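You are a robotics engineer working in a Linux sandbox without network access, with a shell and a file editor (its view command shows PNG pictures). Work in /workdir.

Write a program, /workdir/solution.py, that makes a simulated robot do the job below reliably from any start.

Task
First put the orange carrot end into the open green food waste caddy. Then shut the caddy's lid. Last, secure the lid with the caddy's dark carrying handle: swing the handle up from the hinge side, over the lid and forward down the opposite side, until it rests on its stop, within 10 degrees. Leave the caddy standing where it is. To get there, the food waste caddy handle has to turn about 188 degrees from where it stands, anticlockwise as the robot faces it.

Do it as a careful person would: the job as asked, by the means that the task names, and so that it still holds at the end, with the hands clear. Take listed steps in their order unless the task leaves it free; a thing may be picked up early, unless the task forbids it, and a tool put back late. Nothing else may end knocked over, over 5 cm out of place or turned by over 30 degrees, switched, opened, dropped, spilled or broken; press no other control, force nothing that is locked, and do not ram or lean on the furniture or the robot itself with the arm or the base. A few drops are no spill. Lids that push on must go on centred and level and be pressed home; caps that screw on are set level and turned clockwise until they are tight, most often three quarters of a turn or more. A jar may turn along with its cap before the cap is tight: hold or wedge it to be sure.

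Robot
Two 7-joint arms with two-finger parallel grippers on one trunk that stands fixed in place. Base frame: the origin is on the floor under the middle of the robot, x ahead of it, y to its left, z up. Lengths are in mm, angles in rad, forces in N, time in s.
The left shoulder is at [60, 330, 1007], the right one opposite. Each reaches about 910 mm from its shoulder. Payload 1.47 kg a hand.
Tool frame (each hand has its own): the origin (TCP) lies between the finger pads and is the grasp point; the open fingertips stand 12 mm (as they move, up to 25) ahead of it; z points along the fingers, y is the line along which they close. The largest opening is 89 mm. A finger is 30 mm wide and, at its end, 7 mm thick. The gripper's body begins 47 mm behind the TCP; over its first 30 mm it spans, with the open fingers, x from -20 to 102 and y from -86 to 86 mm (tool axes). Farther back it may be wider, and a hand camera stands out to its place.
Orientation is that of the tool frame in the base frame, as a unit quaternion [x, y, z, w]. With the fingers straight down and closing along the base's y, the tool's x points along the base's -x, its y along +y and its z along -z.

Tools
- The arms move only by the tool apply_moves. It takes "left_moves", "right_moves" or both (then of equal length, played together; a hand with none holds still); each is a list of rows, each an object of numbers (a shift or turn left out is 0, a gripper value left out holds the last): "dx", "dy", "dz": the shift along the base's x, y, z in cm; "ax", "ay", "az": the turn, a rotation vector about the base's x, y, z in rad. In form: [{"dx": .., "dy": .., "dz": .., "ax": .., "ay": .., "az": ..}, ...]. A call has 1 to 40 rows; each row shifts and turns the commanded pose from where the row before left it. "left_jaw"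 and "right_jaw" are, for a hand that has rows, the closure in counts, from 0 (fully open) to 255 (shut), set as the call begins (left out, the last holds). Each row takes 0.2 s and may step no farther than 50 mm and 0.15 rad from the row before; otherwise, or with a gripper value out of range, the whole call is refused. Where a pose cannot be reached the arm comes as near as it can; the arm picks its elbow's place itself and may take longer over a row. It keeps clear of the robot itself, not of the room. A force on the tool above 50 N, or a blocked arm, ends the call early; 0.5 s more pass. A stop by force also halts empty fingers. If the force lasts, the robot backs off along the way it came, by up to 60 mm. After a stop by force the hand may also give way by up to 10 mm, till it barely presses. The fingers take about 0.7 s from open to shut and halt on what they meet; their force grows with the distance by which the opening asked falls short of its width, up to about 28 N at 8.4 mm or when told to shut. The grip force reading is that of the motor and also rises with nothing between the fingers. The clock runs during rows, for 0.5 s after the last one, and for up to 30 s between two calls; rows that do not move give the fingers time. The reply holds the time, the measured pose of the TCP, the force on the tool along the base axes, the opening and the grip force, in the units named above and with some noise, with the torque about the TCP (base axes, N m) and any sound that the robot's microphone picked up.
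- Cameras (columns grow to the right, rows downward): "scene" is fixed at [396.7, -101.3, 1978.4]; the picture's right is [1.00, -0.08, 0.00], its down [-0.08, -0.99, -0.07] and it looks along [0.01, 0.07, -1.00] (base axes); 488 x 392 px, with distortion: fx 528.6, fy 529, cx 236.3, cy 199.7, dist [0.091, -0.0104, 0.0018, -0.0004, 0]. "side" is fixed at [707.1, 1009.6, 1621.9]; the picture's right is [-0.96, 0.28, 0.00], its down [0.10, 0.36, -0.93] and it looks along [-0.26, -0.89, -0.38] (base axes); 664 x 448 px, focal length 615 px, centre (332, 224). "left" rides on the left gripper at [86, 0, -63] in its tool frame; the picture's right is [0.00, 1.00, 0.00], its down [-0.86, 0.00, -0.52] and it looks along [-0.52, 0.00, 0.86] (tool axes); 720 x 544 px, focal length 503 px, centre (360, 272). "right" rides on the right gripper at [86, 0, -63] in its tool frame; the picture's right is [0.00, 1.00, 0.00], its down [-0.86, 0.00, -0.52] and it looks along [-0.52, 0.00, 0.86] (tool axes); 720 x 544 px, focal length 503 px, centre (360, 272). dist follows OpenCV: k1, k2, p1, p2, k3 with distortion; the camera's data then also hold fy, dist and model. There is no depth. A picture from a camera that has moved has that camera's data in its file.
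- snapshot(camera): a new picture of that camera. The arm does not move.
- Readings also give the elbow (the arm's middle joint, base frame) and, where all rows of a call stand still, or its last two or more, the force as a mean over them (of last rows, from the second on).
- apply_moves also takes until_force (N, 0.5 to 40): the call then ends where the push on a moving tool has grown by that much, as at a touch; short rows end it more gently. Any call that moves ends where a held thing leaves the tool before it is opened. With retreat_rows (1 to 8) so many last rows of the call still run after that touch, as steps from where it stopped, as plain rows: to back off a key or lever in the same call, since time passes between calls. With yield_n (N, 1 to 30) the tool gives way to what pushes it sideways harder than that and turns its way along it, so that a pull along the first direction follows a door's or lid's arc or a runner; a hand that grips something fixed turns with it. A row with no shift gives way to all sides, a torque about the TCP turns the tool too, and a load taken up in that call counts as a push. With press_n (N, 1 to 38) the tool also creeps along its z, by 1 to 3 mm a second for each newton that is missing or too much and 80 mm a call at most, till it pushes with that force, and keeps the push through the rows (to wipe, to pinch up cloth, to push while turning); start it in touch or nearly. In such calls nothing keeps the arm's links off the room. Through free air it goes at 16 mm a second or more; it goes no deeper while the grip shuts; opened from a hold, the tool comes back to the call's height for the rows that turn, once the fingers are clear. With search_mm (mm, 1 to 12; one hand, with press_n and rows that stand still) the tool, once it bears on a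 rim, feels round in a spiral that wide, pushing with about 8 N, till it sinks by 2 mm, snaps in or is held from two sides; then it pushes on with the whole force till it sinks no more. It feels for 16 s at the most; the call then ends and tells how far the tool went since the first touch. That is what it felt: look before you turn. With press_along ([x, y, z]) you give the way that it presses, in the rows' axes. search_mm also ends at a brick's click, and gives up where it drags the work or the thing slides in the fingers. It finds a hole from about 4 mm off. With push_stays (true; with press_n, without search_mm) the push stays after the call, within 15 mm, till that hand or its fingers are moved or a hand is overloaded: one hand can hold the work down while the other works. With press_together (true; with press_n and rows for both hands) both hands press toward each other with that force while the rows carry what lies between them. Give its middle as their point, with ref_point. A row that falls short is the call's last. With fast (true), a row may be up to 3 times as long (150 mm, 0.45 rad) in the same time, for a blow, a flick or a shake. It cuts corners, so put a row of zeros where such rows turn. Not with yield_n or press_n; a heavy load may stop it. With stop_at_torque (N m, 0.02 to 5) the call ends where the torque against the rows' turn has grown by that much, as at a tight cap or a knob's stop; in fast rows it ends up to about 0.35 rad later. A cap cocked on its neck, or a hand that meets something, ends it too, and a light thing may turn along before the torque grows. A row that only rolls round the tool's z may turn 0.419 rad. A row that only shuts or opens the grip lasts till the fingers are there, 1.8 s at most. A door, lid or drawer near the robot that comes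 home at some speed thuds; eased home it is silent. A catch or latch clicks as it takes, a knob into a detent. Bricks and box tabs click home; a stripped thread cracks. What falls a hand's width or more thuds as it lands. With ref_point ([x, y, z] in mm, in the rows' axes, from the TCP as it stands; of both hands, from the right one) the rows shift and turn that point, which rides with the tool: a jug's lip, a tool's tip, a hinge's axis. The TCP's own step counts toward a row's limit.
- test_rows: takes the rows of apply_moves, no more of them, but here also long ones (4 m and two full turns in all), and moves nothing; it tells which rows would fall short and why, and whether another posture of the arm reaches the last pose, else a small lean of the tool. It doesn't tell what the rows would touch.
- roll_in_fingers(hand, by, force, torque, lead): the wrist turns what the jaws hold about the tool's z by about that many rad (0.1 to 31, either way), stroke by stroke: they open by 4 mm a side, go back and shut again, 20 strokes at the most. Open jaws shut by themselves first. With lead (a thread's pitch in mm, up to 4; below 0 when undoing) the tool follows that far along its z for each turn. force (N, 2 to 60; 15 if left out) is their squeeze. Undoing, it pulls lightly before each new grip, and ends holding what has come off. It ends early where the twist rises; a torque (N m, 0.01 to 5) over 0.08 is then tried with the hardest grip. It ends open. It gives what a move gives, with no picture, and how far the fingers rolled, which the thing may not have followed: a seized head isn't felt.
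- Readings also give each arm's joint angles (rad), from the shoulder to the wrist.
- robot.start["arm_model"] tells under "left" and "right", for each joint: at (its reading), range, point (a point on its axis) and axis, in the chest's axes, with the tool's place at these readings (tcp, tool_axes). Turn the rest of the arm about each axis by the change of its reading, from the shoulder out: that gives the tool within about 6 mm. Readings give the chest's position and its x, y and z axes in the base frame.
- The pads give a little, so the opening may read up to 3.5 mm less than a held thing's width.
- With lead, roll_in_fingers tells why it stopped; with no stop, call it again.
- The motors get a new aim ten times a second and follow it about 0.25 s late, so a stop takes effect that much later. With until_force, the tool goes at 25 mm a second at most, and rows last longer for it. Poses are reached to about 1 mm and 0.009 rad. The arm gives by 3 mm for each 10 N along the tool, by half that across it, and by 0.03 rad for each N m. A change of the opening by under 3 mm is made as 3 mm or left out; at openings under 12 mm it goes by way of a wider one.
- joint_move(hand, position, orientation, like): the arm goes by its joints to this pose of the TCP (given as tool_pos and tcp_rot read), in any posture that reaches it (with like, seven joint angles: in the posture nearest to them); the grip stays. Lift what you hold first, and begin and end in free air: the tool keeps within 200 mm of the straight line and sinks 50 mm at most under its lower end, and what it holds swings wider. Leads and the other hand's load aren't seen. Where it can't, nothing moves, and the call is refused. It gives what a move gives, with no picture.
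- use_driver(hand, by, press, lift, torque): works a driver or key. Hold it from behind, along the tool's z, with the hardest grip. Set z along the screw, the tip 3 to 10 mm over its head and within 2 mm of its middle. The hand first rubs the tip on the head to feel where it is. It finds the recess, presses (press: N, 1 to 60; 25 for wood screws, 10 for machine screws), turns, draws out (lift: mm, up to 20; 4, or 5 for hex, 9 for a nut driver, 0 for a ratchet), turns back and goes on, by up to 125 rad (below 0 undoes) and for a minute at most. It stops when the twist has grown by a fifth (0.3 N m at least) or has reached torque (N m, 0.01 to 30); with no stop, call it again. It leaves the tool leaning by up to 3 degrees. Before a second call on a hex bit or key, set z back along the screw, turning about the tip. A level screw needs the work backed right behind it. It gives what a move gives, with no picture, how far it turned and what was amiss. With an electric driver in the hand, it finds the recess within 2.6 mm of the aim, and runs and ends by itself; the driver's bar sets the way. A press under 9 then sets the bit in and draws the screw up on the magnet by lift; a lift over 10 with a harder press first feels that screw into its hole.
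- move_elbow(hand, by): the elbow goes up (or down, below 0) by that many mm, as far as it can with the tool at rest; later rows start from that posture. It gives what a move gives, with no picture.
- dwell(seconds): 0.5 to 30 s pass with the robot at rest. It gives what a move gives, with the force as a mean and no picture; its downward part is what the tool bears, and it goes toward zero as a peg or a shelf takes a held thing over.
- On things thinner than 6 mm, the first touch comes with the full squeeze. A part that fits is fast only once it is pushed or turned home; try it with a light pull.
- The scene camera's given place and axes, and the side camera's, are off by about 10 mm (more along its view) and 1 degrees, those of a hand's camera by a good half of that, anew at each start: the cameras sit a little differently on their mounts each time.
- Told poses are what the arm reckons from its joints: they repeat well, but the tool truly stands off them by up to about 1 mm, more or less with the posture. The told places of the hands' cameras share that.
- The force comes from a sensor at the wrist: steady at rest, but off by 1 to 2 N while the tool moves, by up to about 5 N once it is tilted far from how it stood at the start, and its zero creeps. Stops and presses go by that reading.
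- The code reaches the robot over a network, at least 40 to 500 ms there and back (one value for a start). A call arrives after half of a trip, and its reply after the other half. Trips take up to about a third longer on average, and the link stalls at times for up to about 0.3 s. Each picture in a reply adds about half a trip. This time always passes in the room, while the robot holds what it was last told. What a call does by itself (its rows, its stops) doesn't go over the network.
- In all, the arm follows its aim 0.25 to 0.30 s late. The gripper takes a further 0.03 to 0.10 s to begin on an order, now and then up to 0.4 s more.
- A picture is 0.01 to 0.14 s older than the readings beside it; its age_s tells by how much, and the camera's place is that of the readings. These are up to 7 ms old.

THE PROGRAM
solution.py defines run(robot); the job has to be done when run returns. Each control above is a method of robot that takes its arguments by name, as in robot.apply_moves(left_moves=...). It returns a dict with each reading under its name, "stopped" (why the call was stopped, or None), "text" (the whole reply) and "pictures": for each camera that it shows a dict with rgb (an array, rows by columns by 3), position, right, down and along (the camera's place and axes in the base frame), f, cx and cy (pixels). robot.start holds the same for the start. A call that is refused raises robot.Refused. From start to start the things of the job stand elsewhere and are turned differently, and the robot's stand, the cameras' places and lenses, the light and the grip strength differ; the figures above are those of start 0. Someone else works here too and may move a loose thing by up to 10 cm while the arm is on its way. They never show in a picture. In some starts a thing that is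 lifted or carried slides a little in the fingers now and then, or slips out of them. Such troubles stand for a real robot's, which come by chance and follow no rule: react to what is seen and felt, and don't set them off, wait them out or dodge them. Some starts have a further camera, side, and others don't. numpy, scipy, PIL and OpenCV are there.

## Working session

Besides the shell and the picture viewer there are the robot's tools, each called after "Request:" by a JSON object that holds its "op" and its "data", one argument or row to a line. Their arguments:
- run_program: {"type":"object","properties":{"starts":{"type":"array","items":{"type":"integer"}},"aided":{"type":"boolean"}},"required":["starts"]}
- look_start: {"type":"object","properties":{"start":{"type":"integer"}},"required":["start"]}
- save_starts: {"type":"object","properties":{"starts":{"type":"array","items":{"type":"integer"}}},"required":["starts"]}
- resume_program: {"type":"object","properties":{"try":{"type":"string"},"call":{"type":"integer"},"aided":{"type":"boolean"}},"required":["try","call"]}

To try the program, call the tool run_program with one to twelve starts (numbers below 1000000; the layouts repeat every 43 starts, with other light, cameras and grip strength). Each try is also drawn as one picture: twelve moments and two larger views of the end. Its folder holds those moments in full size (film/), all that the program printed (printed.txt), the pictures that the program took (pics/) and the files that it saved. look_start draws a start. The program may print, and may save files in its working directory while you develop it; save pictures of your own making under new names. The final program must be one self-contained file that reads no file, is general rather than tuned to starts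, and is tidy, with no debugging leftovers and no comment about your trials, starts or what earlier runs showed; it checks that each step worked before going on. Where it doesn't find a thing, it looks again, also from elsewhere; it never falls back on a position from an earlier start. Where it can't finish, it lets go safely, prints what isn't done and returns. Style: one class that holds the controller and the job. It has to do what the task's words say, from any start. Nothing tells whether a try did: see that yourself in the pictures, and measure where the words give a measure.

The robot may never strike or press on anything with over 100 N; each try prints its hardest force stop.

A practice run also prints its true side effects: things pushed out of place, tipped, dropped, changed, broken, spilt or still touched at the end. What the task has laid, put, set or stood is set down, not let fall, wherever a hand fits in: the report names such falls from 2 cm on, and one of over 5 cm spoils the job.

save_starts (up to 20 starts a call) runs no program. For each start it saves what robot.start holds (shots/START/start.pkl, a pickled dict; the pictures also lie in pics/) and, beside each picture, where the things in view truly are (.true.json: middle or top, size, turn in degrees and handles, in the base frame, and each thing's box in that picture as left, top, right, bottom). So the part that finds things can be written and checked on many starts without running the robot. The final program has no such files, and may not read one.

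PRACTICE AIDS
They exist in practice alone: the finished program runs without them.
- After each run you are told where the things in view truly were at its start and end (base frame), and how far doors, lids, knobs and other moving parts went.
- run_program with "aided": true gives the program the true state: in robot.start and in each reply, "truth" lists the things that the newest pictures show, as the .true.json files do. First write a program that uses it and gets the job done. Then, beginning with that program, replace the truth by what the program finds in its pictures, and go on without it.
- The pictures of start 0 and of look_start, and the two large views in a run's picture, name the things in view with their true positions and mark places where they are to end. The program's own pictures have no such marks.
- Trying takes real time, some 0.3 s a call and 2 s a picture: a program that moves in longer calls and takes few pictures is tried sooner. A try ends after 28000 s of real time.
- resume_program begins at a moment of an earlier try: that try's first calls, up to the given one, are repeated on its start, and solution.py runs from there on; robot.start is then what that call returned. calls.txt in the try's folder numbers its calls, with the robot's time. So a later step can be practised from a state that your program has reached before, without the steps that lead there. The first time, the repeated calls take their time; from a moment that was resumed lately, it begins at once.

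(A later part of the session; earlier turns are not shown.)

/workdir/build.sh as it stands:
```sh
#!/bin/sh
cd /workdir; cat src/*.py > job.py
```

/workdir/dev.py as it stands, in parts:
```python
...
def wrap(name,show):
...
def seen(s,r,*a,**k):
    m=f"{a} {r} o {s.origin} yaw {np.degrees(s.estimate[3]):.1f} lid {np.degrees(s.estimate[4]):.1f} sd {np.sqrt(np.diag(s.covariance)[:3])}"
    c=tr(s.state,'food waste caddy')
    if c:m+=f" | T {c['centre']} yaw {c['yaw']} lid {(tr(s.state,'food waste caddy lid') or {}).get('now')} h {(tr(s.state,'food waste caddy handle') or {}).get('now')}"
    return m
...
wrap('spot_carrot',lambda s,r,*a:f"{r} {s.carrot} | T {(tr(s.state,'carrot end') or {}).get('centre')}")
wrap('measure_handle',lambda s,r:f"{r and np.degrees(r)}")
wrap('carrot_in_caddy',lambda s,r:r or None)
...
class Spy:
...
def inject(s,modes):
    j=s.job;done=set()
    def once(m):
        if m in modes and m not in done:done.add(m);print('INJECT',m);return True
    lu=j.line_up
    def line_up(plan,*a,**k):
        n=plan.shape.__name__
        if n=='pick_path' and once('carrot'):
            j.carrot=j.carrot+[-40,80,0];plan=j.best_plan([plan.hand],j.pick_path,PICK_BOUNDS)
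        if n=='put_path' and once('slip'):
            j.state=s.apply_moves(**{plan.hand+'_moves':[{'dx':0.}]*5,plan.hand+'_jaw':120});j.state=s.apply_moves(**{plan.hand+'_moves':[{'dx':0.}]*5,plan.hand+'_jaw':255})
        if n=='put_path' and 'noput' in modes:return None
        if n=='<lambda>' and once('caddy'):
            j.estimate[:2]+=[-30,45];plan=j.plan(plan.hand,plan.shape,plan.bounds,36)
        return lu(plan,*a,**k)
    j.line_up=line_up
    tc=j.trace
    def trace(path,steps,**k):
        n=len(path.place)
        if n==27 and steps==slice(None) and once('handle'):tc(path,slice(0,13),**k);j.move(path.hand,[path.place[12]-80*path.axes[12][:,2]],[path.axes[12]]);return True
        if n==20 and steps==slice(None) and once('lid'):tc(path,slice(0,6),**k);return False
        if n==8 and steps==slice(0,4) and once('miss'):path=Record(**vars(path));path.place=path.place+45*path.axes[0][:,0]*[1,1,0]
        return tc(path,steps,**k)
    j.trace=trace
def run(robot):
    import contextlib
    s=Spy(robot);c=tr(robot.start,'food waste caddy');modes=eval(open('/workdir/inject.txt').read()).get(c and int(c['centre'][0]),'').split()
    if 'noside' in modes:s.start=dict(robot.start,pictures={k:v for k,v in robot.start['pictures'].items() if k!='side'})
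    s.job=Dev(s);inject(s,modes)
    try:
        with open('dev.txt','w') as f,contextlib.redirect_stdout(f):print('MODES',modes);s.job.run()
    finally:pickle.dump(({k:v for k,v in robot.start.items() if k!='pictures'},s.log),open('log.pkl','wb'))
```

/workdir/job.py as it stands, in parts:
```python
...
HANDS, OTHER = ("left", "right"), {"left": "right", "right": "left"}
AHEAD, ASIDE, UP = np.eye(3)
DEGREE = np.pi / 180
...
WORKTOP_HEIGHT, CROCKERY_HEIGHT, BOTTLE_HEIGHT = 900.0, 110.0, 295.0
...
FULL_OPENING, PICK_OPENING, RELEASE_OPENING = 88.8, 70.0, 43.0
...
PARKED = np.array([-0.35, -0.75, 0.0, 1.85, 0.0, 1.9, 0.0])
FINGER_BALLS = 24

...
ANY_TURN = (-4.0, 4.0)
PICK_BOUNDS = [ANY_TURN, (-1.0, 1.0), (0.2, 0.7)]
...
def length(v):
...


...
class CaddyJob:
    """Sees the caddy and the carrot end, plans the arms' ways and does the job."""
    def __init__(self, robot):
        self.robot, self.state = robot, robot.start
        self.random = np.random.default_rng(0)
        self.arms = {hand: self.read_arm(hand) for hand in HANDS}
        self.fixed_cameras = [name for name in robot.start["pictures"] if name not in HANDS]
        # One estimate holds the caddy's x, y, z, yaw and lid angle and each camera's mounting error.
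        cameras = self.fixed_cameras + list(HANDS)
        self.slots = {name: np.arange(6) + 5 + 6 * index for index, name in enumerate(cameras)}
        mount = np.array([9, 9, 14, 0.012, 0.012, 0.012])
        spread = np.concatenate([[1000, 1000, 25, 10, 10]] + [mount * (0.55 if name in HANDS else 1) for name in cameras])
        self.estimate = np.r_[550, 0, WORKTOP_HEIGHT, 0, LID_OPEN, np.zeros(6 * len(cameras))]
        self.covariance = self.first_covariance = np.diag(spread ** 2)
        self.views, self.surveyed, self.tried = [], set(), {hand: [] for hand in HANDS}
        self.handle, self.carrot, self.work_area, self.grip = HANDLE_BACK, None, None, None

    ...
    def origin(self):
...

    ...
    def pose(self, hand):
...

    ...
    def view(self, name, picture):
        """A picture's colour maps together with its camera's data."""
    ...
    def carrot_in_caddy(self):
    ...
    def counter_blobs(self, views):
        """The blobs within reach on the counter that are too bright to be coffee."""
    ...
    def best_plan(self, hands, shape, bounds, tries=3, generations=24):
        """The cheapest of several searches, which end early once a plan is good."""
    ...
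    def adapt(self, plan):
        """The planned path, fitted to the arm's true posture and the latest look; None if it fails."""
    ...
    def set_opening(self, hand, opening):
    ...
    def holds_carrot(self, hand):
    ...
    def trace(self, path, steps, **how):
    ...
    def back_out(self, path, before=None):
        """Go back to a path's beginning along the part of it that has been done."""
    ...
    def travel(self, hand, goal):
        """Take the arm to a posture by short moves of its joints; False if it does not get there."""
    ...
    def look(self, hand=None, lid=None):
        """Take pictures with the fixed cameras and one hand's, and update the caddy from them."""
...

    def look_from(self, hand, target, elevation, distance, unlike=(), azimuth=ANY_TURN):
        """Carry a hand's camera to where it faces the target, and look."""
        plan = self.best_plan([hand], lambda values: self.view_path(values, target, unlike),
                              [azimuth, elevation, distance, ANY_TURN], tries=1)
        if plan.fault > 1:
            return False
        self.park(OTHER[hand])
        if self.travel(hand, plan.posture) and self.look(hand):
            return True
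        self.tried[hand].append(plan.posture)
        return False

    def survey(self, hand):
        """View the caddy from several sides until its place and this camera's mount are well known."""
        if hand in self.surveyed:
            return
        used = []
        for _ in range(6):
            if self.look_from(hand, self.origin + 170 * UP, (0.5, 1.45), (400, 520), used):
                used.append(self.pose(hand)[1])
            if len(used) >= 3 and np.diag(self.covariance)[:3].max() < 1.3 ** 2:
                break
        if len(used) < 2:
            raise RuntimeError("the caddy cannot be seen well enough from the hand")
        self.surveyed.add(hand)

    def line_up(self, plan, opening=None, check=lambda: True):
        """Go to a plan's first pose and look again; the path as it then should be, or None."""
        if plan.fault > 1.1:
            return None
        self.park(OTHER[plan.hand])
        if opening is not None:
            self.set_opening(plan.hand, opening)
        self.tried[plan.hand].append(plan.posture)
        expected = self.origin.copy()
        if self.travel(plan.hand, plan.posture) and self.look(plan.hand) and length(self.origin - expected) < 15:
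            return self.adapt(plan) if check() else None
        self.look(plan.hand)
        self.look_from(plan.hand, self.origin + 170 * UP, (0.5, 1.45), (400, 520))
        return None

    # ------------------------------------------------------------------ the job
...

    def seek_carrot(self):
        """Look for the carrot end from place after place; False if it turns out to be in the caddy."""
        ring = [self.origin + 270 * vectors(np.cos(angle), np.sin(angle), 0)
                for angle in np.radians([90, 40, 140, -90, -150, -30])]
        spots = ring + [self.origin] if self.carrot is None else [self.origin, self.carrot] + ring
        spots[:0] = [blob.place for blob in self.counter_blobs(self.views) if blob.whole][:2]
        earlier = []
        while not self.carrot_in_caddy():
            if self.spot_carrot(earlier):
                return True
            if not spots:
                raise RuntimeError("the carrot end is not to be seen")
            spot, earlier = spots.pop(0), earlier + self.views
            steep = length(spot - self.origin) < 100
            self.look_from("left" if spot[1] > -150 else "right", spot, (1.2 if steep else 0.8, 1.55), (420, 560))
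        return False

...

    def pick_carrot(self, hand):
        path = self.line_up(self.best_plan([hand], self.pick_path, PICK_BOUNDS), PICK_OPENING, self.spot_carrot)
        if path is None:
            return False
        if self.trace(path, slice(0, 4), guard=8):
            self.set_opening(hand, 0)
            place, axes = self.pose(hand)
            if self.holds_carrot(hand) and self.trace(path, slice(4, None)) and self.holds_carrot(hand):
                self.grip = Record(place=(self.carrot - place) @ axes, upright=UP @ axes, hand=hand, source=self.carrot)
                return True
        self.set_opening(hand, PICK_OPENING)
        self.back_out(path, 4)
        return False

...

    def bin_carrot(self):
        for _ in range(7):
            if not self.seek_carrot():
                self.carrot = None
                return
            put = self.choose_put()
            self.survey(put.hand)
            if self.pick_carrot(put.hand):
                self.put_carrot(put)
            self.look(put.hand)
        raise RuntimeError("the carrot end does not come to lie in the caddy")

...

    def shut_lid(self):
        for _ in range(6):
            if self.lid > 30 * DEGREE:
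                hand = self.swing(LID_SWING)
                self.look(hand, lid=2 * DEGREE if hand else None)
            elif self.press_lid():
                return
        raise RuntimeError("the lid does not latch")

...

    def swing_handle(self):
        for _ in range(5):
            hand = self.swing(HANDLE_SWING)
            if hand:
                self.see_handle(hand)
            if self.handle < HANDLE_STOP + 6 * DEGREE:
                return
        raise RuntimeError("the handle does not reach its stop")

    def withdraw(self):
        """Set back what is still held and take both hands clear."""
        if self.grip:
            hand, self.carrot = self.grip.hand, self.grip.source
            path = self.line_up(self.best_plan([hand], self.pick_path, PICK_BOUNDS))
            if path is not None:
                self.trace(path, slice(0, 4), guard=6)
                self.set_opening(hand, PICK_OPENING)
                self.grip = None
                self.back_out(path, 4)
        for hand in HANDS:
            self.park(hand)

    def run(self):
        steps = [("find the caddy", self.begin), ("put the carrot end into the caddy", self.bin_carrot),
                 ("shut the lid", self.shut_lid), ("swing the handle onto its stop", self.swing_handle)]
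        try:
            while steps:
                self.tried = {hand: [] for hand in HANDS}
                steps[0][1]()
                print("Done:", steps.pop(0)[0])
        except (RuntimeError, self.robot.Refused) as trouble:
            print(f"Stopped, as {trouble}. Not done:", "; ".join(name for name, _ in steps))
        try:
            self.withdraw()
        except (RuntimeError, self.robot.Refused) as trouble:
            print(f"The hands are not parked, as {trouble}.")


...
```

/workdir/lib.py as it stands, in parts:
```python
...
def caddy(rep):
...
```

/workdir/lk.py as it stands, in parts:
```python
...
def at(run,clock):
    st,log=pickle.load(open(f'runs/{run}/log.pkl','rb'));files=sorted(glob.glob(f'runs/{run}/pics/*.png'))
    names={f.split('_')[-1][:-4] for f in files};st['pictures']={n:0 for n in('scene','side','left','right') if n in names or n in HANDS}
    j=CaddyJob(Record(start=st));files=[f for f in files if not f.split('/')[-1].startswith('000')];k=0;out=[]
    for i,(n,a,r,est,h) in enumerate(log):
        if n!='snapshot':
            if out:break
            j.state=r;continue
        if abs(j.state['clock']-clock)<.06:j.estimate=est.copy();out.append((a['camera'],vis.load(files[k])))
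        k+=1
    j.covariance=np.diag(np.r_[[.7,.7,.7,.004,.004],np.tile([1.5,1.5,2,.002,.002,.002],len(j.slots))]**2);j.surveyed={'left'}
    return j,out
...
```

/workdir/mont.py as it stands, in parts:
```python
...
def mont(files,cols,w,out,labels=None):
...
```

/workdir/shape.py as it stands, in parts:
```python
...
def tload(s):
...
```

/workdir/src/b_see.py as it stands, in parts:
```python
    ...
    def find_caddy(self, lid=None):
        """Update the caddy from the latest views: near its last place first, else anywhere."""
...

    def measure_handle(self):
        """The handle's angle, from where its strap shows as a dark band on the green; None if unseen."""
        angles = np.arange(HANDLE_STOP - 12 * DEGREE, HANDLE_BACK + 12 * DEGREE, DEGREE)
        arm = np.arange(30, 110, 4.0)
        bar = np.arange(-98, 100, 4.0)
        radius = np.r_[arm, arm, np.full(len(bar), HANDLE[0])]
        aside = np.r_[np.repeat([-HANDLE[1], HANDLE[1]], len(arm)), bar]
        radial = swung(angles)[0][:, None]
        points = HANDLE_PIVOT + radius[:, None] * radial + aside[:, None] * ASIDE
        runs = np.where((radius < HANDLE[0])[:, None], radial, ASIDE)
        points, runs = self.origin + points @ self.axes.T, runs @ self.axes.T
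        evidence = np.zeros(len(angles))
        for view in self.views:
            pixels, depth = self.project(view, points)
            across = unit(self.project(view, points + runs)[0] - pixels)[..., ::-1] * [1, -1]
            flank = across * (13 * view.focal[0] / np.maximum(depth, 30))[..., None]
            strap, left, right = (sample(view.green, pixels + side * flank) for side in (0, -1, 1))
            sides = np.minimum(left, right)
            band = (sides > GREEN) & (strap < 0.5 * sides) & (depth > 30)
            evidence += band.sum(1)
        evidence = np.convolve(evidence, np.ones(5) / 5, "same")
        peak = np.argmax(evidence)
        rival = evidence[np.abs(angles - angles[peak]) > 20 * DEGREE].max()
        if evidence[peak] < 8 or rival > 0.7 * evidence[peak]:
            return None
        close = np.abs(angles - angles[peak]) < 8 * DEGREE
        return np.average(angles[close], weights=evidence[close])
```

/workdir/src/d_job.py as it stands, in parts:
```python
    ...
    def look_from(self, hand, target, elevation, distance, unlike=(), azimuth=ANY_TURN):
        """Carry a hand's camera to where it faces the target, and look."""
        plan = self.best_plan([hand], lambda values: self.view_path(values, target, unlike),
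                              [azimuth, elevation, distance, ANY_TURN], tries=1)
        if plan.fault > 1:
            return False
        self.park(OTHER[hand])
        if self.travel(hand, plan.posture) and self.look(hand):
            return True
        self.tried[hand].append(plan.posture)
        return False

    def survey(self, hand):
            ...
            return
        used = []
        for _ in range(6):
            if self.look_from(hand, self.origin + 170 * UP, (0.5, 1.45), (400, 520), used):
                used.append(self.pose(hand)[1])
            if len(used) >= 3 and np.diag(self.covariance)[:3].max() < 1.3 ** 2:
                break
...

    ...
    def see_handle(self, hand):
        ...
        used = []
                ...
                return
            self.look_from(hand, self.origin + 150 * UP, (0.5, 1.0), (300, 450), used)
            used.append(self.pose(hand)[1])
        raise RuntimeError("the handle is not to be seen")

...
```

```bash
cd /workdir; python - <<'E'
def rep(p,pairs):
    s=open(p).read()
    for a,b in pairs:
        assert s.count(a)==1,(p,a,s.count(a));s=s.replace(a,b)
    open(p,'w').write(s)
rep('src/d_job.py',[
('''        expected = self.origin.copy()
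        if self.travel(plan.hand, plan.posture) and self.look(plan.hand) and length(self.origin - expected) < 15:
            return self.adapt(plan) if check() else None
        self.look(plan.hand)
        self.look_from(plan.hand, self.origin + 170 * UP, (0.5, 1.45), (400, 520))
        return None
''','''        expected, arrived = self.origin.copy(), self.travel(plan.hand, plan.posture)
        if self.look(plan.hand) and arrived and length(self.origin - expected) < 15:
            return self.adapt(plan) if check() else None
        self.look_at_caddy(plan.hand)
        return None
'''),
('''    def survey(self, hand):''','''    def look_at_caddy(self, hand, unlike=()):
        return self.look_from(hand, self.origin + 170 * UP, (0.5, 1.45), (400, 520), unlike)

    def survey(self, hand):'''),
("            if self.look_from(hand, self.origin + 170 * UP, (0.5, 1.45), (400, 520), used):","            if self.look_at_caddy(hand, used):"),
("def look_from(self, hand, target, elevation, distance, unlike=(), azimuth=ANY_TURN):","def look_from(self, hand, target, elevation, distance, unlike=()):"),
("[azimuth, elevation, distance, ANY_TURN], tries=1)","[ANY_TURN, elevation, distance, ANY_TURN], tries=1)"),
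('''    def seek_carrot(self):
        """Look for the carrot end from place after place; False if it turns out to be in the caddy."""
''','''    def seek_carrot(self, lifted):
        """Look for the carrot end from place after place; False if, once lifted, it lies in the caddy."""
'''),
("        while not self.carrot_in_caddy():","        while not (lifted and self.carrot_in_caddy()):"),
('''        spots = ring + [self.origin] if self.carrot is None else [self.origin, self.carrot] + ring
''','''        spots = [self.origin] * lifted + ([] if self.carrot is None else [self.carrot]) + ring
'''),
('''        spots[:0] = [blob.place for blob in self.counter_blobs(self.views) if blob.whole][:2]
''','''        if self.carrot is None:
            spots[:0] = [blob.place for blob in self.counter_blobs(self.views) if blob.whole][:2]
'''),
('''            self.look_from("left" if spot[1] > -150 else "right", spot, (1.2 if steep else 0.8, 1.55), (420, 560))
''','''            hand = "left" if spot[1] > -150 else "right"
            self.look_from(hand, spot, (1.2 if steep else 0.8, 1.55), (420, 560))
'''),
('''    def pick_carrot(self, hand):
        path = self.line_up(self.best_plan([hand], self.pick_path, PICK_BOUNDS), PICK_OPENING, self.spot_carrot)
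''','''    def pick_carrot(self, hand):
        """Take the carrot end off the counter; True if the hand then holds it."""
        plan = self.best_plan([hand], self.pick_path, PICK_BOUNDS)
        path = self.line_up(plan, PICK_OPENING, check=self.spot_carrot)
'''),
('''            if self.holds_carrot(hand) and self.trace(path, slice(4, None)) and self.holds_carrot(hand):
                self.grip = Record(place=(self.carrot - place) @ axes, upright=UP @ axes, hand=hand, source=self.carrot)
                return True
''','''            if self.holds_carrot(hand):
                self.trace(path, slice(4, None))
            if self.holds_carrot(hand):
                self.grip = Record(hand=hand, place=(self.carrot - place) @ axes, upright=UP @ axes)
                return True
'''),
('''    def bin_carrot(self):
        for _ in range(7):
            if not self.seek_carrot():
''','''    def bin_carrot(self):
        """Fetch the carrot end, again if need be, until it is seen lying in the caddy."""
        lifted = False
        for _ in range(9):
            if not self.seek_carrot(lifted):
'''),
('''            if self.pick_carrot(put.hand):
''','''            if self.pick_carrot(put.hand):
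                lifted = True
'''),
('''        if self.grip:
            hand, self.carrot = self.grip.hand, self.grip.source
            path = self.line_up(self.best_plan([hand], self.pick_path, PICK_BOUNDS))
            if path is not None:
                self.trace(path, slice(0, 4), guard=6)
                self.set_opening(hand, PICK_OPENING)
                self.grip = None
                self.back_out(path, 4)
''','''        for _ in range(3):
            path = self.grip and self.line_up(self.best_plan([self.grip.hand], self.pick_path, PICK_BOUNDS))
            if path:
                self.trace(path, slice(0, 4), guard=6)
                self.set_opening(path.hand, PICK_OPENING)
                self.grip = None
                self.back_out(path, 4)
'''),
('''        try:
            while steps:
''','''        troubles = (RuntimeError, ValueError, cv2.error, self.robot.Refused)
        try:
            while steps:
'''),
('''        except (RuntimeError, self.robot.Refused) as trouble:
            print(f"Stopped, as {trouble}. Not done:"''','''        except troubles as trouble:
            print(f"Stopped: {trouble}. Not done:"'''),
('''        except (RuntimeError, self.robot.Refused) as trouble:
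            print(f"The hands are not parked, as {trouble}.")''','''        except troubles as trouble:
            print(f"The hands are not parked: {trouble}.")'''),
('''    def shut_lid(self):
''','''    def shut_lid(self):
        """Lead the lid down and press it home, until it is seen to be shut."""
'''),
('''    def swing_handle(self):
''','''    def swing_handle(self):
        """Lead the handle over the lid, until it is seen resting on its stop."""
'''),
])
rep('src/b_init.py',[
('''        # One estimate holds the caddy's x, y, z, yaw and lid angle and each camera's mounting error.
''','''        # One estimate holds the caddy's x, y, z, yaw and lid angle and each camera's mounting error.
        # Until the caddy is seen, it says no more than: open, on a worktop, somewhere ahead.
'''),
('''        spread = np.concatenate([[1000, 1000, 25, 10, 10]] + [mount * (0.55 if name in HANDS else 1) for name in cameras])
''','''        mounts = [mount * (0.55 if name in HANDS else 1) for name in cameras]
        spread = np.concatenate([[1000, 1000, 25, 10, 10]] + mounts)
'''),
("np.r_[550, 0, WORKTOP_HEIGHT,","np.r_[HANDY_REACH, 0, WORKTOP_HEIGHT,"),
])
rep('src/a_head.py',[("FINGER_BALLS = 24","HANDY_REACH, FINGER_BALLS = 550.0, 24")])
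E
./build.sh; awk 'length>110{print FILENAME":"FNR": "length}' src/*.py; python -m pyflakes job.py 2>&1 | head; python - <<'E'
import re,collections
s=open('/workdir/job.py').read()
c=collections.Counter(re.findall(r'[A-Za-z_]\w+',s))
print([n for n in set(re.findall(r'def (\w+)',s))|set(re.findall(r'\b[A-Z_]{3,}\b',s)) if c[n]<2])
E
```

```text
src/b_see.py:6: 111
src/b_see.py:8: 116
src/b_see.py:9: 116
src/b_see.py:87: 114
src/b_see.py:88: 114
src/b_see.py:112: 113
src/b_see.py:116: 113
src/b_see.py:171: 113
src/b_see.py:200: 111
src/b_see.py:206: 111
src/c_plan.py:93: 111
src/c_plan.py:110: 113
src/c_plan.py:121: 118
src/c_plan.py:122: 119
src/c_plan.py:163: 112
src/c_plan.py:198: 113
src/c_plan.py:225: 118
src/c_plan.py:323: 112
src/c_plan.py:343: 114
src/d_job.py:20: 111
src/d_job.py:47: 111
src/d_job.py:55: 112
src/d_job.py:138: 113
python3.13: No module named pyflakes
['MORPH_CLOSE', 'RETR_EXTERNAL', '__init__', 'CHAIN_APPROX_SIMPLE', 'INTER_LINEAR', 'MORPH_OPEN']
```

```bash
cd /workdir; python - <<'E'
p='src/d_job.py';s=open(p).read()
a=s.index("        spots = [self.origin] * lifted");b=s.index("        earlier = []")
s=s[:a]+'''        glimpsed = [blob.place for blob in self.counter_blobs(self.views) if blob.whole][:2]
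        spots = [self.origin] * lifted + ([] if self.carrot is None else [self.carrot]) + glimpsed + ring
'''+s[b:]
open(p,'w').write(s)
s=open('dev.py').read()
s=s.replace('''    tc=j.trace
''','''    ha=j.hop_along
    def hop_along(h,w):
        for m,k in(('slip2',60),('slip3',161)):
            if j.grip and once(m):
                ha(h,w[:k]);print('DROP at',j.pose(h)[0])
                j.state=s.apply_moves(**{h+'_moves':[{'dx':0.}]*5,h+'_jaw':120});j.state=s.apply_moves(**{h+'_moves':[{'dx':0.}]*5,h+'_jaw':255});return False
        return ha(h,w)
    j.hop_along=hop_along
    tc=j.trace
''')
open('dev.py','w').write(s)
import sys;sys.path.insert(0,'/workdir')
from shape import tload
M={190:'noside miss lid',87:'slip2',43009:'noside slip3',277:'noside slip2'}
D={}
for s,m in M.items():
    c=[t for t in tload(s) if t['name']=='food waste caddy'][0]['centre'];D[int(c[0])]=m
open('/workdir/inject.txt','w').write(repr(D));print(D)
E
./build.sh; grep -n -A18 "def seek_carrot" job.py
```

```text
{548: 'noside miss lid', 460: 'slip2', 467: 'noside slip3', 624: 'noside slip2'}
1014:    def seek_carrot(self, lifted):
1015-        """Look for the carrot end from place after place; False if, once lifted, it lies in the caddy."""
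1016-        ring = [self.origin + 270 * vectors(np.cos(angle), np.sin(angle), 0)
1017-                for angle in np.radians([90, 40, 140, -90, -150, -30])]
1018-        glimpsed = [blob.place for blob in self.counter_blobs(self.views) if blob.whole][:2]
1019-        spots = [self.origin] * lifted + ([] if self.carrot is None else [self.carrot]) + glimpsed + ring
1020-        earlier = []
1021-        while not (lifted and self.carrot_in_caddy()):
1022-            if self.spot_carrot(earlier):
1023-                return True
1024-            if not spots:
1025-                raise RuntimeError("the carrot end is not to be seen")
1026-            spot, earlier = spots.pop(0), earlier + self.views
1027-            steep = length(spot - self.origin) < 100
1028-            hand = "left" if spot[1] > -150 else "right"
1029-            self.look_from(hand, spot, (1.2 if steep else 0.8, 1.55), (420, 560))
1030-        return False
1031-
1032-    def plan_put(self, hand):
```

Request:
{"op": "run_program", "data": {
  "starts": [190,87,43009,277],
  "aided": true
}}

```text
start 190: the program ran to its end; ended at 365 s after 147 calls; force stops 0; side effects: none; picture: runs/028_start190/film.png
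truly, at the start (base frame, mm): carrot end middle [466.0, 217.0, 912.0], turned -38.0 degrees; food waste caddy middle [548.0, -227.0, 994.0], turned -101.0 degrees; food waste caddy lid middle [676.0, -251.0, 1179.0], turned to 108.0 degrees (shut 0.0, open 108.0); food waste caddy handle middle [640.0, -245.0, 1053.0], turned to -94.0 degrees (shut -94.0, open 94.0)
truly, at the end (base frame, mm): carrot end middle [565.0, -222.0, 916.0], turned -16.0 degrees; food waste caddy middle [549.0, -228.0, 994.0], turned -101.0 degrees; food waste caddy lid middle [548.0, -228.0, 1095.0], turned to -0.0 degrees (shut 0.0, open 108.0); food waste caddy handle middle [457.0, -209.0, 1053.0], turned to 94.0 degrees (shut -94.0, open 94.0)
truly, parts that move: food waste caddy lid turns from 0 (shut) to 108 (open) degrees: 108 at the start, -0 to 108 on the way, -0 at the end; food waste caddy handle turns from -94 (shut) to 94 (open) degrees: -94 at the start, -94 to 94 on the way, 94 at the end; limescale spray trigger turns from 0 (shut) to 20 (open) degrees: -0 at the start, -0 to -0 on the way, -0 at the end; top kitchen unit drawer slides from 0 (shut) to 460 (open) mm: 0 at the start, 0 to 0 on the way, 0 at the end; second kitchen unit drawer slides from 0 (shut) to 460 (open) mm: 0 at the start, 0 to 0 on the way, 0 at the end; pan cupboard door turns from 0 (shut) to 108 (open) degrees: 0 at the start, 0 to 0 on the way, 0 at the end; spray bottle trigger turns from 0 (shut) to 20 (open) degrees: -0 at the start, -0 to -0 on the way, -0 at the end

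start 87: the program ran to its end; ended at 266 s after 127 calls; force stops 0; side effects: none; picture: runs/028_start87/film.png
truly, at the start (base frame, mm): carrot end middle [604.0, 198.0, 912.0], turned -30.0 degrees; food waste caddy middle [460.0, -58.0, 994.0], turned -107.0 degrees; food waste caddy lid middle [584.0, -96.0, 1179.0], turned to 108.0 degrees (shut 0.0, open 108.0); food waste caddy handle middle [549.0, -85.0, 1053.0], turned to -94.0 degrees (shut -94.0, open 94.0); spray bottle trigger middle [493.0, -318.0, 1125.0], turned to -0.0 degrees (shut 0.0, open 20.0); limescale spray trigger middle [608.0, -316.0, 1125.0], turned to -0.0 degrees (shut 0.0, open 20.0); spray bottle middle [523.0, -339.0, 1035.0], turned -35.0 degrees; limescale spray middle [636.0, -339.0, 1035.0], turned -39.0 degrees
truly, at the end (base frame, mm): food waste caddy middle [462.0, -59.0, 994.0], turned -106.0 degrees; food waste caddy lid middle [461.0, -58.0, 1095.0], turned to -0.0 degrees (shut 0.0, open 108.0); food waste caddy handle middle [372.0, -33.0, 1053.0], turned to 94.0 degrees (shut -94.0, open 94.0); spray bottle trigger middle [493.0, -318.0, 1125.0], turned to -0.0 degrees (shut 0.0, open 20.0); spray bottle middle [523.0, -339.0, 1035.0], turned -35.0 degrees; limescale spray trigger middle [608.0, -316.0, 1125.0], turned to -0.0 degrees (shut 0.0, open 20.0)
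truly, parts that move: food waste caddy lid turns from 0 (shut) to 108 (open) degrees: 108 at the start, -0 to 108 on the way, -0 at the end; food waste caddy handle turns from -94 (shut) to 94 (open) degrees: -94 at the start, -94 to 94 on the way, 94 at the end; spray bottle trigger turns from 0 (shut) to 20 (open) degrees: -0 at the start, -0 to -0 on the way, -0 at the end; limescale spray trigger turns from 0 (shut) to 20 (open) degrees: -0 at the start, -0 to -0 on the way, -0 at the end; top kitchen unit drawer slides from 0 (shut) to 460 (open) mm: 0 at the start, 0 to 0 on the way, 0 at the end; pan cupboard door turns from 0 (shut) to 108 (open) degrees: 0 at the start, 0 to 0 on the way, 0 at the end

start 43009: the program ran to its end; ended at 220 s after 93 calls; force stops 0; side effects: none; picture: runs/028_start43009/film.png
truly, at the start (base frame, mm): carrot end middle [701.0, 193.0, 912.0], turned -82.0 degrees; food waste caddy middle [467.0, -38.0, 994.0], turned -38.0 degrees; food waste caddy lid middle [547.0, 64.0, 1179.0], turned to 108.0 degrees (shut 0.0, open 108.0); food waste caddy handle middle [525.0, 35.0, 1053.0], turned to -94.0 degrees (shut -94.0, open 94.0); spray bottle trigger middle [458.0, -354.0, 1125.0], turned to -0.0 degrees (shut 0.0, open 20.0); limescale spray trigger middle [573.0, -352.0, 1125.0], turned to -0.0 degrees (shut 0.0, open 20.0); spray bottle middle [488.0, -375.0, 1035.0], turned -35.0 degrees; limescale spray middle [601.0, -375.0, 1035.0], turned -39.0 degrees
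truly, at the end (base frame, mm): carrot end middle [490.0, 18.0, 916.0], turned 13.0 degrees; food waste caddy middle [468.0, -37.0, 994.0], turned -39.0 degrees; food waste caddy lid middle [467.0, -38.0, 1095.0], turned to -0.0 degrees (shut 0.0, open 108.0); food waste caddy handle middle [409.0, -110.0, 1053.0], turned to 94.0 degrees (shut -94.0, open 94.0); spray bottle trigger middle [458.0, -354.0, 1125.0], turned to -0.0 degrees (shut 0.0, open 20.0); limescale spray trigger middle [573.0, -352.0, 1125.0], turned to -0.0 degrees (shut 0.0, open 20.0); spray bottle middle [488.0, -375.0, 1035.0], turned -35.0 degrees; limescale spray middle [601.0, -375.0, 1035.0], turned -39.0 degrees
truly, parts that move: food waste caddy lid turns from 0 (shut) to 108 (open) degrees: 108 at the start, -0 to 108 on the way, -0 at the end; food waste caddy handle turns from -94 (shut) to 94 (open) degrees: -94 at the start, -94 to 94 on the way, 94 at the end; spray bottle trigger turns from 0 (shut) to 20 (open) degrees: -0 at the start, -0 to -0 on the way, -0 at the end; limescale spray trigger turns from 0 (shut) to 20 (open) degrees: -0 at the start, -0 to -0 on the way, -0 at the end; top kitchen unit drawer slides from 0 (shut) to 460 (open) mm: 0 at the start, 0 to 0 on the way, 0 at the end; second kitchen unit drawer slides from 0 (shut) to 460 (open) mm: 0 at the start, 0 to 0 on the way, 0 at the end

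start 277: the program ran to its end; ended at 368 s after 147 calls; force stops 0; side effects: none; picture: runs/028_start277/film.png
truly, at the start (base frame, mm): carrot end middle [585.0, 163.0, 912.0], turned 49.0 degrees; food waste caddy middle [624.0, -182.0, 994.0], turned 94.0 degrees; food waste caddy lid middle [494.0, -192.0, 1179.0], turned to 108.0 degrees (shut 0.0, open 108.0); food waste caddy handle middle [531.0, -189.0, 1053.0], turned to -94.0 degrees (shut -94.0, open 94.0)
truly, at the end (base frame, mm): carrot end middle [629.0, -215.0, 916.0], turned 17.0 degrees; food waste caddy middle [623.0, -183.0, 994.0], turned 94.0 degrees; food waste caddy lid middle [624.0, -182.0, 1095.0], turned to -0.0 degrees (shut 0.0, open 108.0); food waste caddy handle middle [717.0, -175.0, 1053.0], turned to 94.0 degrees (shut -94.0, open 94.0)
truly, parts that move: food waste caddy lid turns from 0 (shut) to 108 (open) degrees: 108 at the start, -0 to 108 on the way, -0 at the end; food waste caddy handle turns from -94 (shut) to 94 (open) degrees: -94 at the start, -94 to 94 on the way, 94 at the end; top kitchen unit drawer slides from 0 (shut) to 460 (open) mm: 0 at the start, 0 to 0 on the way, 0 at the end; second kitchen unit drawer slides from 0 (shut) to 460 (open) mm: 0 at the start, 0 to 0 on the way, 0 at the end; limescale spray trigger turns from 0 (shut) to 20 (open) degrees: -0 at the start, -0 to -0 on the way, -0 at the end; spray bottle trigger turns from 0 (shut) to 20 (open) degrees: -0 at the start, -0 to -0 on the way, -0 at the end
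```

```bash
cd /workdir; python rep.py 028 | grep -v "pick_path right\|move right False miss\|move left False miss" | cut -c1-190; grep -h "spot_carrot" runs/028_start87/dev.txt runs/028_start277/dev.txt
```

```text
== runs/028_start190 105
MODES ['noside', 'miss', 'lid']
[  49.7] best_plan <lambda> left cost 3.0 fault 0.00 v [ -3.11   0.5  419.01   2.39] q [ 1.85  0.03 -0.5   1.47 -0.56  1.17 -1.11] (0.3s)
INJECT miss
INJECT lid
    110 apply_moves 10 ['heard: click'] 1125.3 [-2.7, 0.4, 7.8]
[ 268.5] best_plan <lambda> left cost 4.2 fault 0.29 v [-0.93  0.69 -0.07  2.31  0.    2.07] q [0.11 0.31 0.38 1.9  2.22 0.72 2.24] (32.9s)
[ 344.7] measure_handle None (0.0s)
[ 348.5] measure_handle None (0.0s)
[ 352.6] measure_handle None (0.0s)
[ 358.3] measure_handle -4.455598455598441 (0.0s)
== runs/028_start277 106
MODES ['noside', 'slip2']
[  15.6] spot_carrot True [577.17 162.95 911.64] | T [585.0, 163.0, 912.0] (0.0s)
[  15.6] best_plan put_path left cost 5.2 fault 0.65 v [  0.   -16.85 -30.52  -0.07  -0.45  -3.93] q [ 0.05  0.84  1.4   1.   -1.02  1.26  0.36] (46.1s)
[  15.6] best_plan put_path right cost 13.3 fault 1.37 v [ 0.   -8.6  11.6  -0.07  0.37 -2.26] q [-0.57  0.61  0.91  0.93  0.1   1.72 -0.7 ] (43.7s)
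[  15.6] best_plan put_path right cost 9.6 fault 0.27 v [ 8.03 -0.24 14.23 -0.07  0.37 -1.04] q [-0.37  0.65  1.    0.77 -0.39  1.82 -1.89] (17.7s)
[  72.8] best_plan <lambda> left cost 2.8 fault 0.00 v [  3.26   0.5  400.25   2.9 ] q [ 1.46  0.57 -0.56  0.65 -0.14  1.64 -1.86] (0.3s)
INJECT slip2
DROP at [ 613.6   94.  1082.8]
    49 apply_moves  ['heard: thud'] 1082.8 [0.3, -0.1, -0.1]
[ 129.1] best_plan put_path left cost 4.4 fault 0.57 v [  0.     6.32 -20.97   0.02  -0.41   0.89] q [ 0.13  1.02  1.51  0.66 -0.79  1.38 -1.28] (17.1s)
[ 129.1] best_plan put_path right cost 12.7 fault 1.24 v [  0.   -17.66  11.94  -0.11   0.37  -2.26] q [-0.55  0.48  0.86  1.04  0.03  1.64 -0.63] (43.3s)
[ 129.1] best_plan put_path right cost 13.1 fault 1.22 v [ 7.83  3.63 13.38 -0.02  0.39 -0.89] q [ 2.47 -0.63 -2.24  1.07  0.4   1.63 -1.73] (17.5s)
[ 129.1] best_plan put_path right cost 8.9 fault 0.18 v [ 62.54   0.07 -34.39  -0.01   0.22   1.58] q [-0.44  0.32  0.7   1.18 -0.01  1.51  1.75] (9.1s)
    106 apply_moves 16 ['heard: click'] 1129.3 [-0.8, 0.9, 16.3]
[ 338.9] measure_handle None (0.0s)
[ 348.8] measure_handle None (0.0s)
[ 354.9] measure_handle None (0.0s)
[ 361.8] measure_handle -6.076726342710982 (0.0s)
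== runs/028_start43009 67
MODES ['noside', 'slip3']
[  15.6] spot_carrot True [704.03 190.89 911.9 ] | T [701.0, 193.0, 912.0] (0.0s)
INJECT slip3
   HOP 33 crowd [-1.91 -4.42 -4.42 -4.42 -4.41 -4.41 -4.41 -4.4 ] dq 0.27
DROP at [ 434.1  -39.1 1168.5]
    34 apply_moves  ['heard: thud'] 1168.5 [0.1, 0.1, 0.1]
    70 apply_moves 16 ['heard: click'] 1125.8 [-3.5, -4.4, 15.8]
[ 206.5] measure_handle -4.499999999999984 (0.0s)
== runs/028_start87 86
MODES ['slip2']
[  15.9] spot_carrot True [603.12 202.01 913.53] | T [604.0, 198.0, 912.0] (0.0s)
   REFUSED joint_move it found no way there; nothing moved
[  44.0] hop_along left False dq 0.71 STOP None (0.0s)
INJECT slip2
DROP at [ 569.8  163.9 1105.9]
    38 apply_moves  ['heard: thud'] 1106.7 [0.6, 0.5, 0.1]
    101 apply_moves 10 ['heard: click'] 1125.4 [-2.5, -0.7, 8.6]
[ 262.2] measure_handle -6.029569892473104 (0.0s)
[  15.9] spot_carrot True [603.12 202.01 913.53] | T [604.0, 198.0, 912.0] (0.0s)
[  59.1] spot_carrot True [604.49 197.46 912.33] | T [604.0, 198.0, 912.0] (0.0s)
[  85.9] spot_carrot True [568.34 161.49 912.03] | T [567.0, 160.0, 912.0] (0.0s)
[ 104.5] spot_carrot True [568.73 159.01 912.02] | T [567.0, 160.0, 912.0] (0.0s)
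[  15.6] spot_carrot True [577.17 162.95 911.64] | T [585.0, 163.0, 912.0] (0.0s)
[  94.3] spot_carrot True [584.8  162.05 913.07] | T [585.0, 163.0, 912.0] (0.0s)
[ 129.1] spot_carrot True [613.99  99.34 913.14] | T [614.0, 100.0, 912.0] (0.0s)
[ 169.0] spot_carrot True [614.    98.54 913.14] | T [614.0, 100.0, 912.0] (0.0s)
```

```bash
cd /workdir; cat > hv.py <<'E'
from lk import *
ims=[]
for run,C in(('028_start190',(344.7,348.5,352.6,358.3)),('028_start277',(338.9,348.8,354.9,361.8))):
    for c in C:
        j,P=at(run,c);n,p=P[-1];ims.append(p['rgb'][...,::-1].copy());v=j.view(n,p);d=(v.position-j.origin-150*UP)@j.axes
        print(run,c,'az',np.degrees(np.arctan2(d[1],d[0])).round(),'el',np.degrees(np.arcsin(d[2]/length(d))).round())
mont(ims,4,380,'view/a.png')
E
python hv.py
```

```text
028_start190 344.7 az -79.0 el 9.0
028_start190 348.5 az -90.0 el 29.0
028_start190 352.6 az -36.0 el 57.0
028_start190 358.3 az 15.0 el 29.0
028_start277 338.9 az 103.0 el 9.0
028_start277 348.8 az 106.0 el 29.0
028_start277 354.9 az 161.0 el 57.0
028_start277 361.8 az 52.0 el 30.0
```

View /workdir/view/a.png

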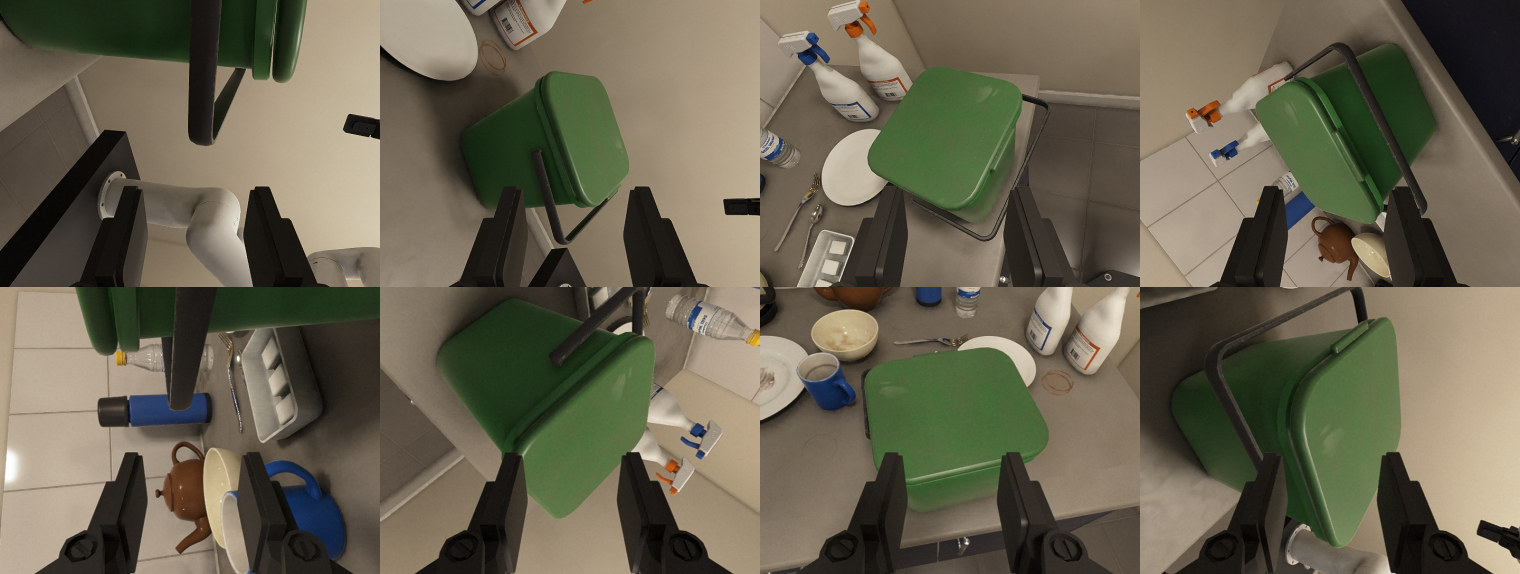

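```bash
cd /workdir; python - <<'E'
def rep(p,pairs):
    s=open(p).read()
    for a,b in pairs:
        assert s.count(a)==1,(p,a,s.count(a));s=s.replace(a,b)
    open(p,'w').write(s)
rep('src/b_see.py',[("    def measure_handle(self):","    def measure_handle(self, views):"),
("        arm = np.arange(30, 110, 4.0)\n        bar = np.arange(-98, 100, 4.0)\n","        arm, bar = np.arange(30, 110, 1.5), np.arange(-98, 100, 4.0)\n"),
("        evidence = np.zeros(len(angles))\n        for view in self.views:","        evidence = np.zeros(len(angles))\n        for view in views:")])
rep('src/d_job.py',[("def look_from(self, hand, target, elevation, distance, unlike=()):","def look_from(self, hand, target, elevation, distance, unlike=(), azimuth=ANY_TURN):"),
("[ANY_TURN, elevation, distance, ANY_TURN], tries=1)","[azimuth, elevation, distance, ANY_TURN], tries=1)"),
('''        used = []
        self.look(hand)
        for _ in range(4):
            angle = self.measure_handle()
''','''        self.look(hand)
        views, used = self.views, []
        for spread in (1.4, 1.7, 1.7, np.pi, np.pi, None):
            angle = self.measure_handle(views)
'''),
('''            self.look_from(hand, self.origin + 150 * UP, (0.5, 1.0), (300, 450), used)
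            used.append(self.pose(hand)[1])
''','''            if spread and self.look_from(hand, self.origin + 130 * UP, (0.4, 0.7), (320, 450), used,
                                         azimuth=self.estimate[3] + np.array([-spread, spread])):
                views = views + [view for view in self.views if view.name == hand]
                used.append(self.pose(hand)[1])
''')])
s=open('dev.py').read().replace("wrap('measure_handle',lambda s,r:","wrap('measure_handle',lambda s,r,v:");open('dev.py','w').write(s)
E
./build.sh; cat > hm.py <<'E'
from off import *
from lk import at
import re,job,inspect,textwrap
src=textwrap.dedent(inspect.getsource(CaddyJob.measure_handle)).replace("    if evidence[peak] < 8","    self.ev=(evidence[peak],rival,np.degrees(angles[peak]))\n    if evidence[peak] < 8")
ns=dict(vars(job));exec(src,ns)
def one(a):
    run,c,h=a;j,P=at(run,c);o=f'{run:18s} {c:6.1f} T{90-h:4.0f}';bad=False
    for drop in([],['side']):
        V=[j.view(n,p) for n,p in P if n not in drop];r=ns['measure_handle'](j,V);o+=f' | {r and round(np.degrees(r),1)} {np.array(j.ev).round()}'
        bad|=r is None or abs(np.degrees(r)-90+h)>2.5
    return o if bad else None
J=[]
for d in sorted(glob.glob('runs/02[34578]_*')):
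    L=[(float(a),float(b)) for a,b in re.findall(r'\[\s*(\S+)\] look .* lid -?0.0 h (-?[\d.]+)',open(d+'/dev.txt').read())]
    J+=[(d[5:],c,h) for c,h in L if h>-90]
from multiprocessing import Pool
print(len(J))
with Pool(2) as p:
    for r in p.imap(one,J):
        if r:print(r,flush=True)
E
timeout 500 python hm.py
```

```text
38
023_start5          213.2 T  -4 | -4.6 [60.  1. -4.] | None [4. 0. 3.]
023_start8          231.1 T  -4 | -4.4 [32.  1. -4.] | 7.1 [9. 1. 8.]
024_start13         258.4 T  -4 | None [20. 17. -4.] | None [20. 17. -4.]
024_start16         230.4 T  -4 | -4.4 [74.  1. -4.] | 1.7 [13.  1.  2.]
024_start20         238.6 T  -4 | -4.0 [57.  0. -4.] | -1.4 [11.  0.  0.]
025_start15         227.5 T  -4 | -4.3 [74.  1. -4.] | None [1. 1. 8.]
025_start23         264.5 T  -4 | -5.8 [42.  1. -6.] | -6.8 [11.  1. -7.]
025_start26         222.2 T  -4 | None [ 16.  14. 140.] | None [ 16.  14. 140.]
025_start27         233.6 T  -4 | -5.8 [63.  1. -6.] | 3.8 [9. 2. 5.]
025_start28         218.1 T  -4 | -6.5 [30.  2. -7.] | -1.3 [10.  0.  0.]
027_start102        258.7 T  -4 | 0.8 [25.  0.  0.] | 0.8 [25.  0.  0.]
027_start860013     294.9 T  -4 | 1.5 [20. 12.  1.] | 1.5 [20. 12.  1.]
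027_start860013     298.1 T  -4 | 2.5 [22.  2.  2.] | 2.5 [22.  2.  2.]
028_start190        344.7 T  -4 | 1.9 [19.  8.  0.] | 1.9 [19.  8.  0.]
028_start190        348.5 T  -4 | 6.0 [28.  1.  6.] | 6.0 [28.  1.  6.]
028_start190        352.6 T  -4 | None [1. 0. 8.] | None [1. 0. 8.]
028_start190        358.3 T  -4 | -10.0 [ 31.   0. -11.] | -10.0 [ 31.   0. -11.]
028_start277        338.9 T  -4 | None [  5.   1. -12.] | None [  5.   1. -12.]
028_start277        348.8 T  -4 | -11.4 [ 17.   2. -14.] | -11.4 [ 17.   2. -14.]
028_start277        354.9 T  -4 | None [  3.   0. 142.] | None [  3.   0. 142.]
```

```bash
cd /workdir; python - <<'E'
def rep(p,pairs):
    s=open(p).read()
    for a,b in pairs:
        assert s.count(a)==1,(p,a,s.count(a));s=s.replace(a,b)
    open(p,'w').write(s)
rep('lk.py',[("names={f.split('_')[-1][:-4] for f in files};","names={f.split('_')[-1][:-4] for f in files if not f.split('/')[-1].startswith('000')};")])
rep('src/b_see.py',[("evidence[peak] < 8 or","evidence[peak] < 18 or"),
("        close = np.abs(angles - angles[peak]) < 8 * DEGREE\n        return np.average(angles[close], weights=evidence[close])",
 "        close = np.abs(angles - angles[peak]) < 15 * DEGREE\n        return np.average(angles[close], weights=evidence[close] ** 2)")])
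rep('hm.py',[('''"    if evidence[peak] < 8","''','''"    if evidence[peak] < 18","'''),('''\\n    if evidence[peak] < 8")''','''\\n    if evidence[peak] < 18")'''),("j,P=at(run,c);","j,P=at(run,c);j.views=[j.view(n,p) for n,p in P];j.find_caddy();")])
E
./build.sh;  timeout 500 python hm.py
```

```text
38
023_start22         271.3 T  -4 | -0.4 [35.  2. -3.] | None [11.  0. -3.]
023_start3          218.8 T  -4 | -5.1 [28.  4. -5.] | None [12.  2. -4.]
023_start5          213.2 T  -4 | -5.0 [60.  1. -5.] | None [4. 1. 4.]
023_start8          231.1 T  -4 | -4.5 [33.  1. -4.] | None [10.  1.  8.]
023_start9          232.8 T  -4 | None [16.  0. -4.] | None [11.  0. -4.]
024_start12         263.6 T  -4 | -6.3 [87.  2. -4.] | None [11.  1. -4.]
024_start13         258.4 T  -4 | None [20. 14. -4.] | None [20. 14. -4.]
024_start16         230.4 T  -4 | -4.2 [74.  1. -4.] | None [13.  1.  2.]
024_start20         238.6 T  -4 | -4.0 [59.  0. -4.] | None [11.  0.  0.]
025_start15         227.5 T  -4 | -4.2 [74.  1. -4.] | None [  2.   1. -14.]
025_start23         264.5 T  -4 | -5.7 [41.  1. -5.] | None [11.  1. -8.]
025_start25         205.1 T  -4 | -6.3 [19.  3. -4.] | None [11.  3. -4.]
025_start26         222.2 T  -4 | None [ 17.  16. 137.] | None [ 17.  16. 137.]
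025_start27         233.6 T  -4 | -5.3 [63.  0. -6.] | None [ 9.  1. -8.]
025_start28         218.1 T  -4 | -2.8 [38.  2. -6.] | None [15.  0.  0.]
025_start29         220.6 T  -4 | -4.6 [59.  2. -5.] | None [17.  2. -5.]
027_start102        258.7 T  -4 | None [18.  0. -4.] | None [18.  0. -4.]
028_start190        348.5 T  -4 | None [7. 3. 1.] | None [7. 3. 1.]
028_start190        352.6 T  -4 | None [ 1.  0. 36.] | None [ 1.  0. 36.]
028_start277        338.9 T  -4 | None [  8.   0. -11.] | None [  8.   0. -11.]
028_start277        348.8 T  -4 | None [ 12.   5. -14.] | None [ 12.   5. -14.]
028_start277        354.9 T  -4 | None [  4.   0. 144.] | None [  4.   0. 144.]
```

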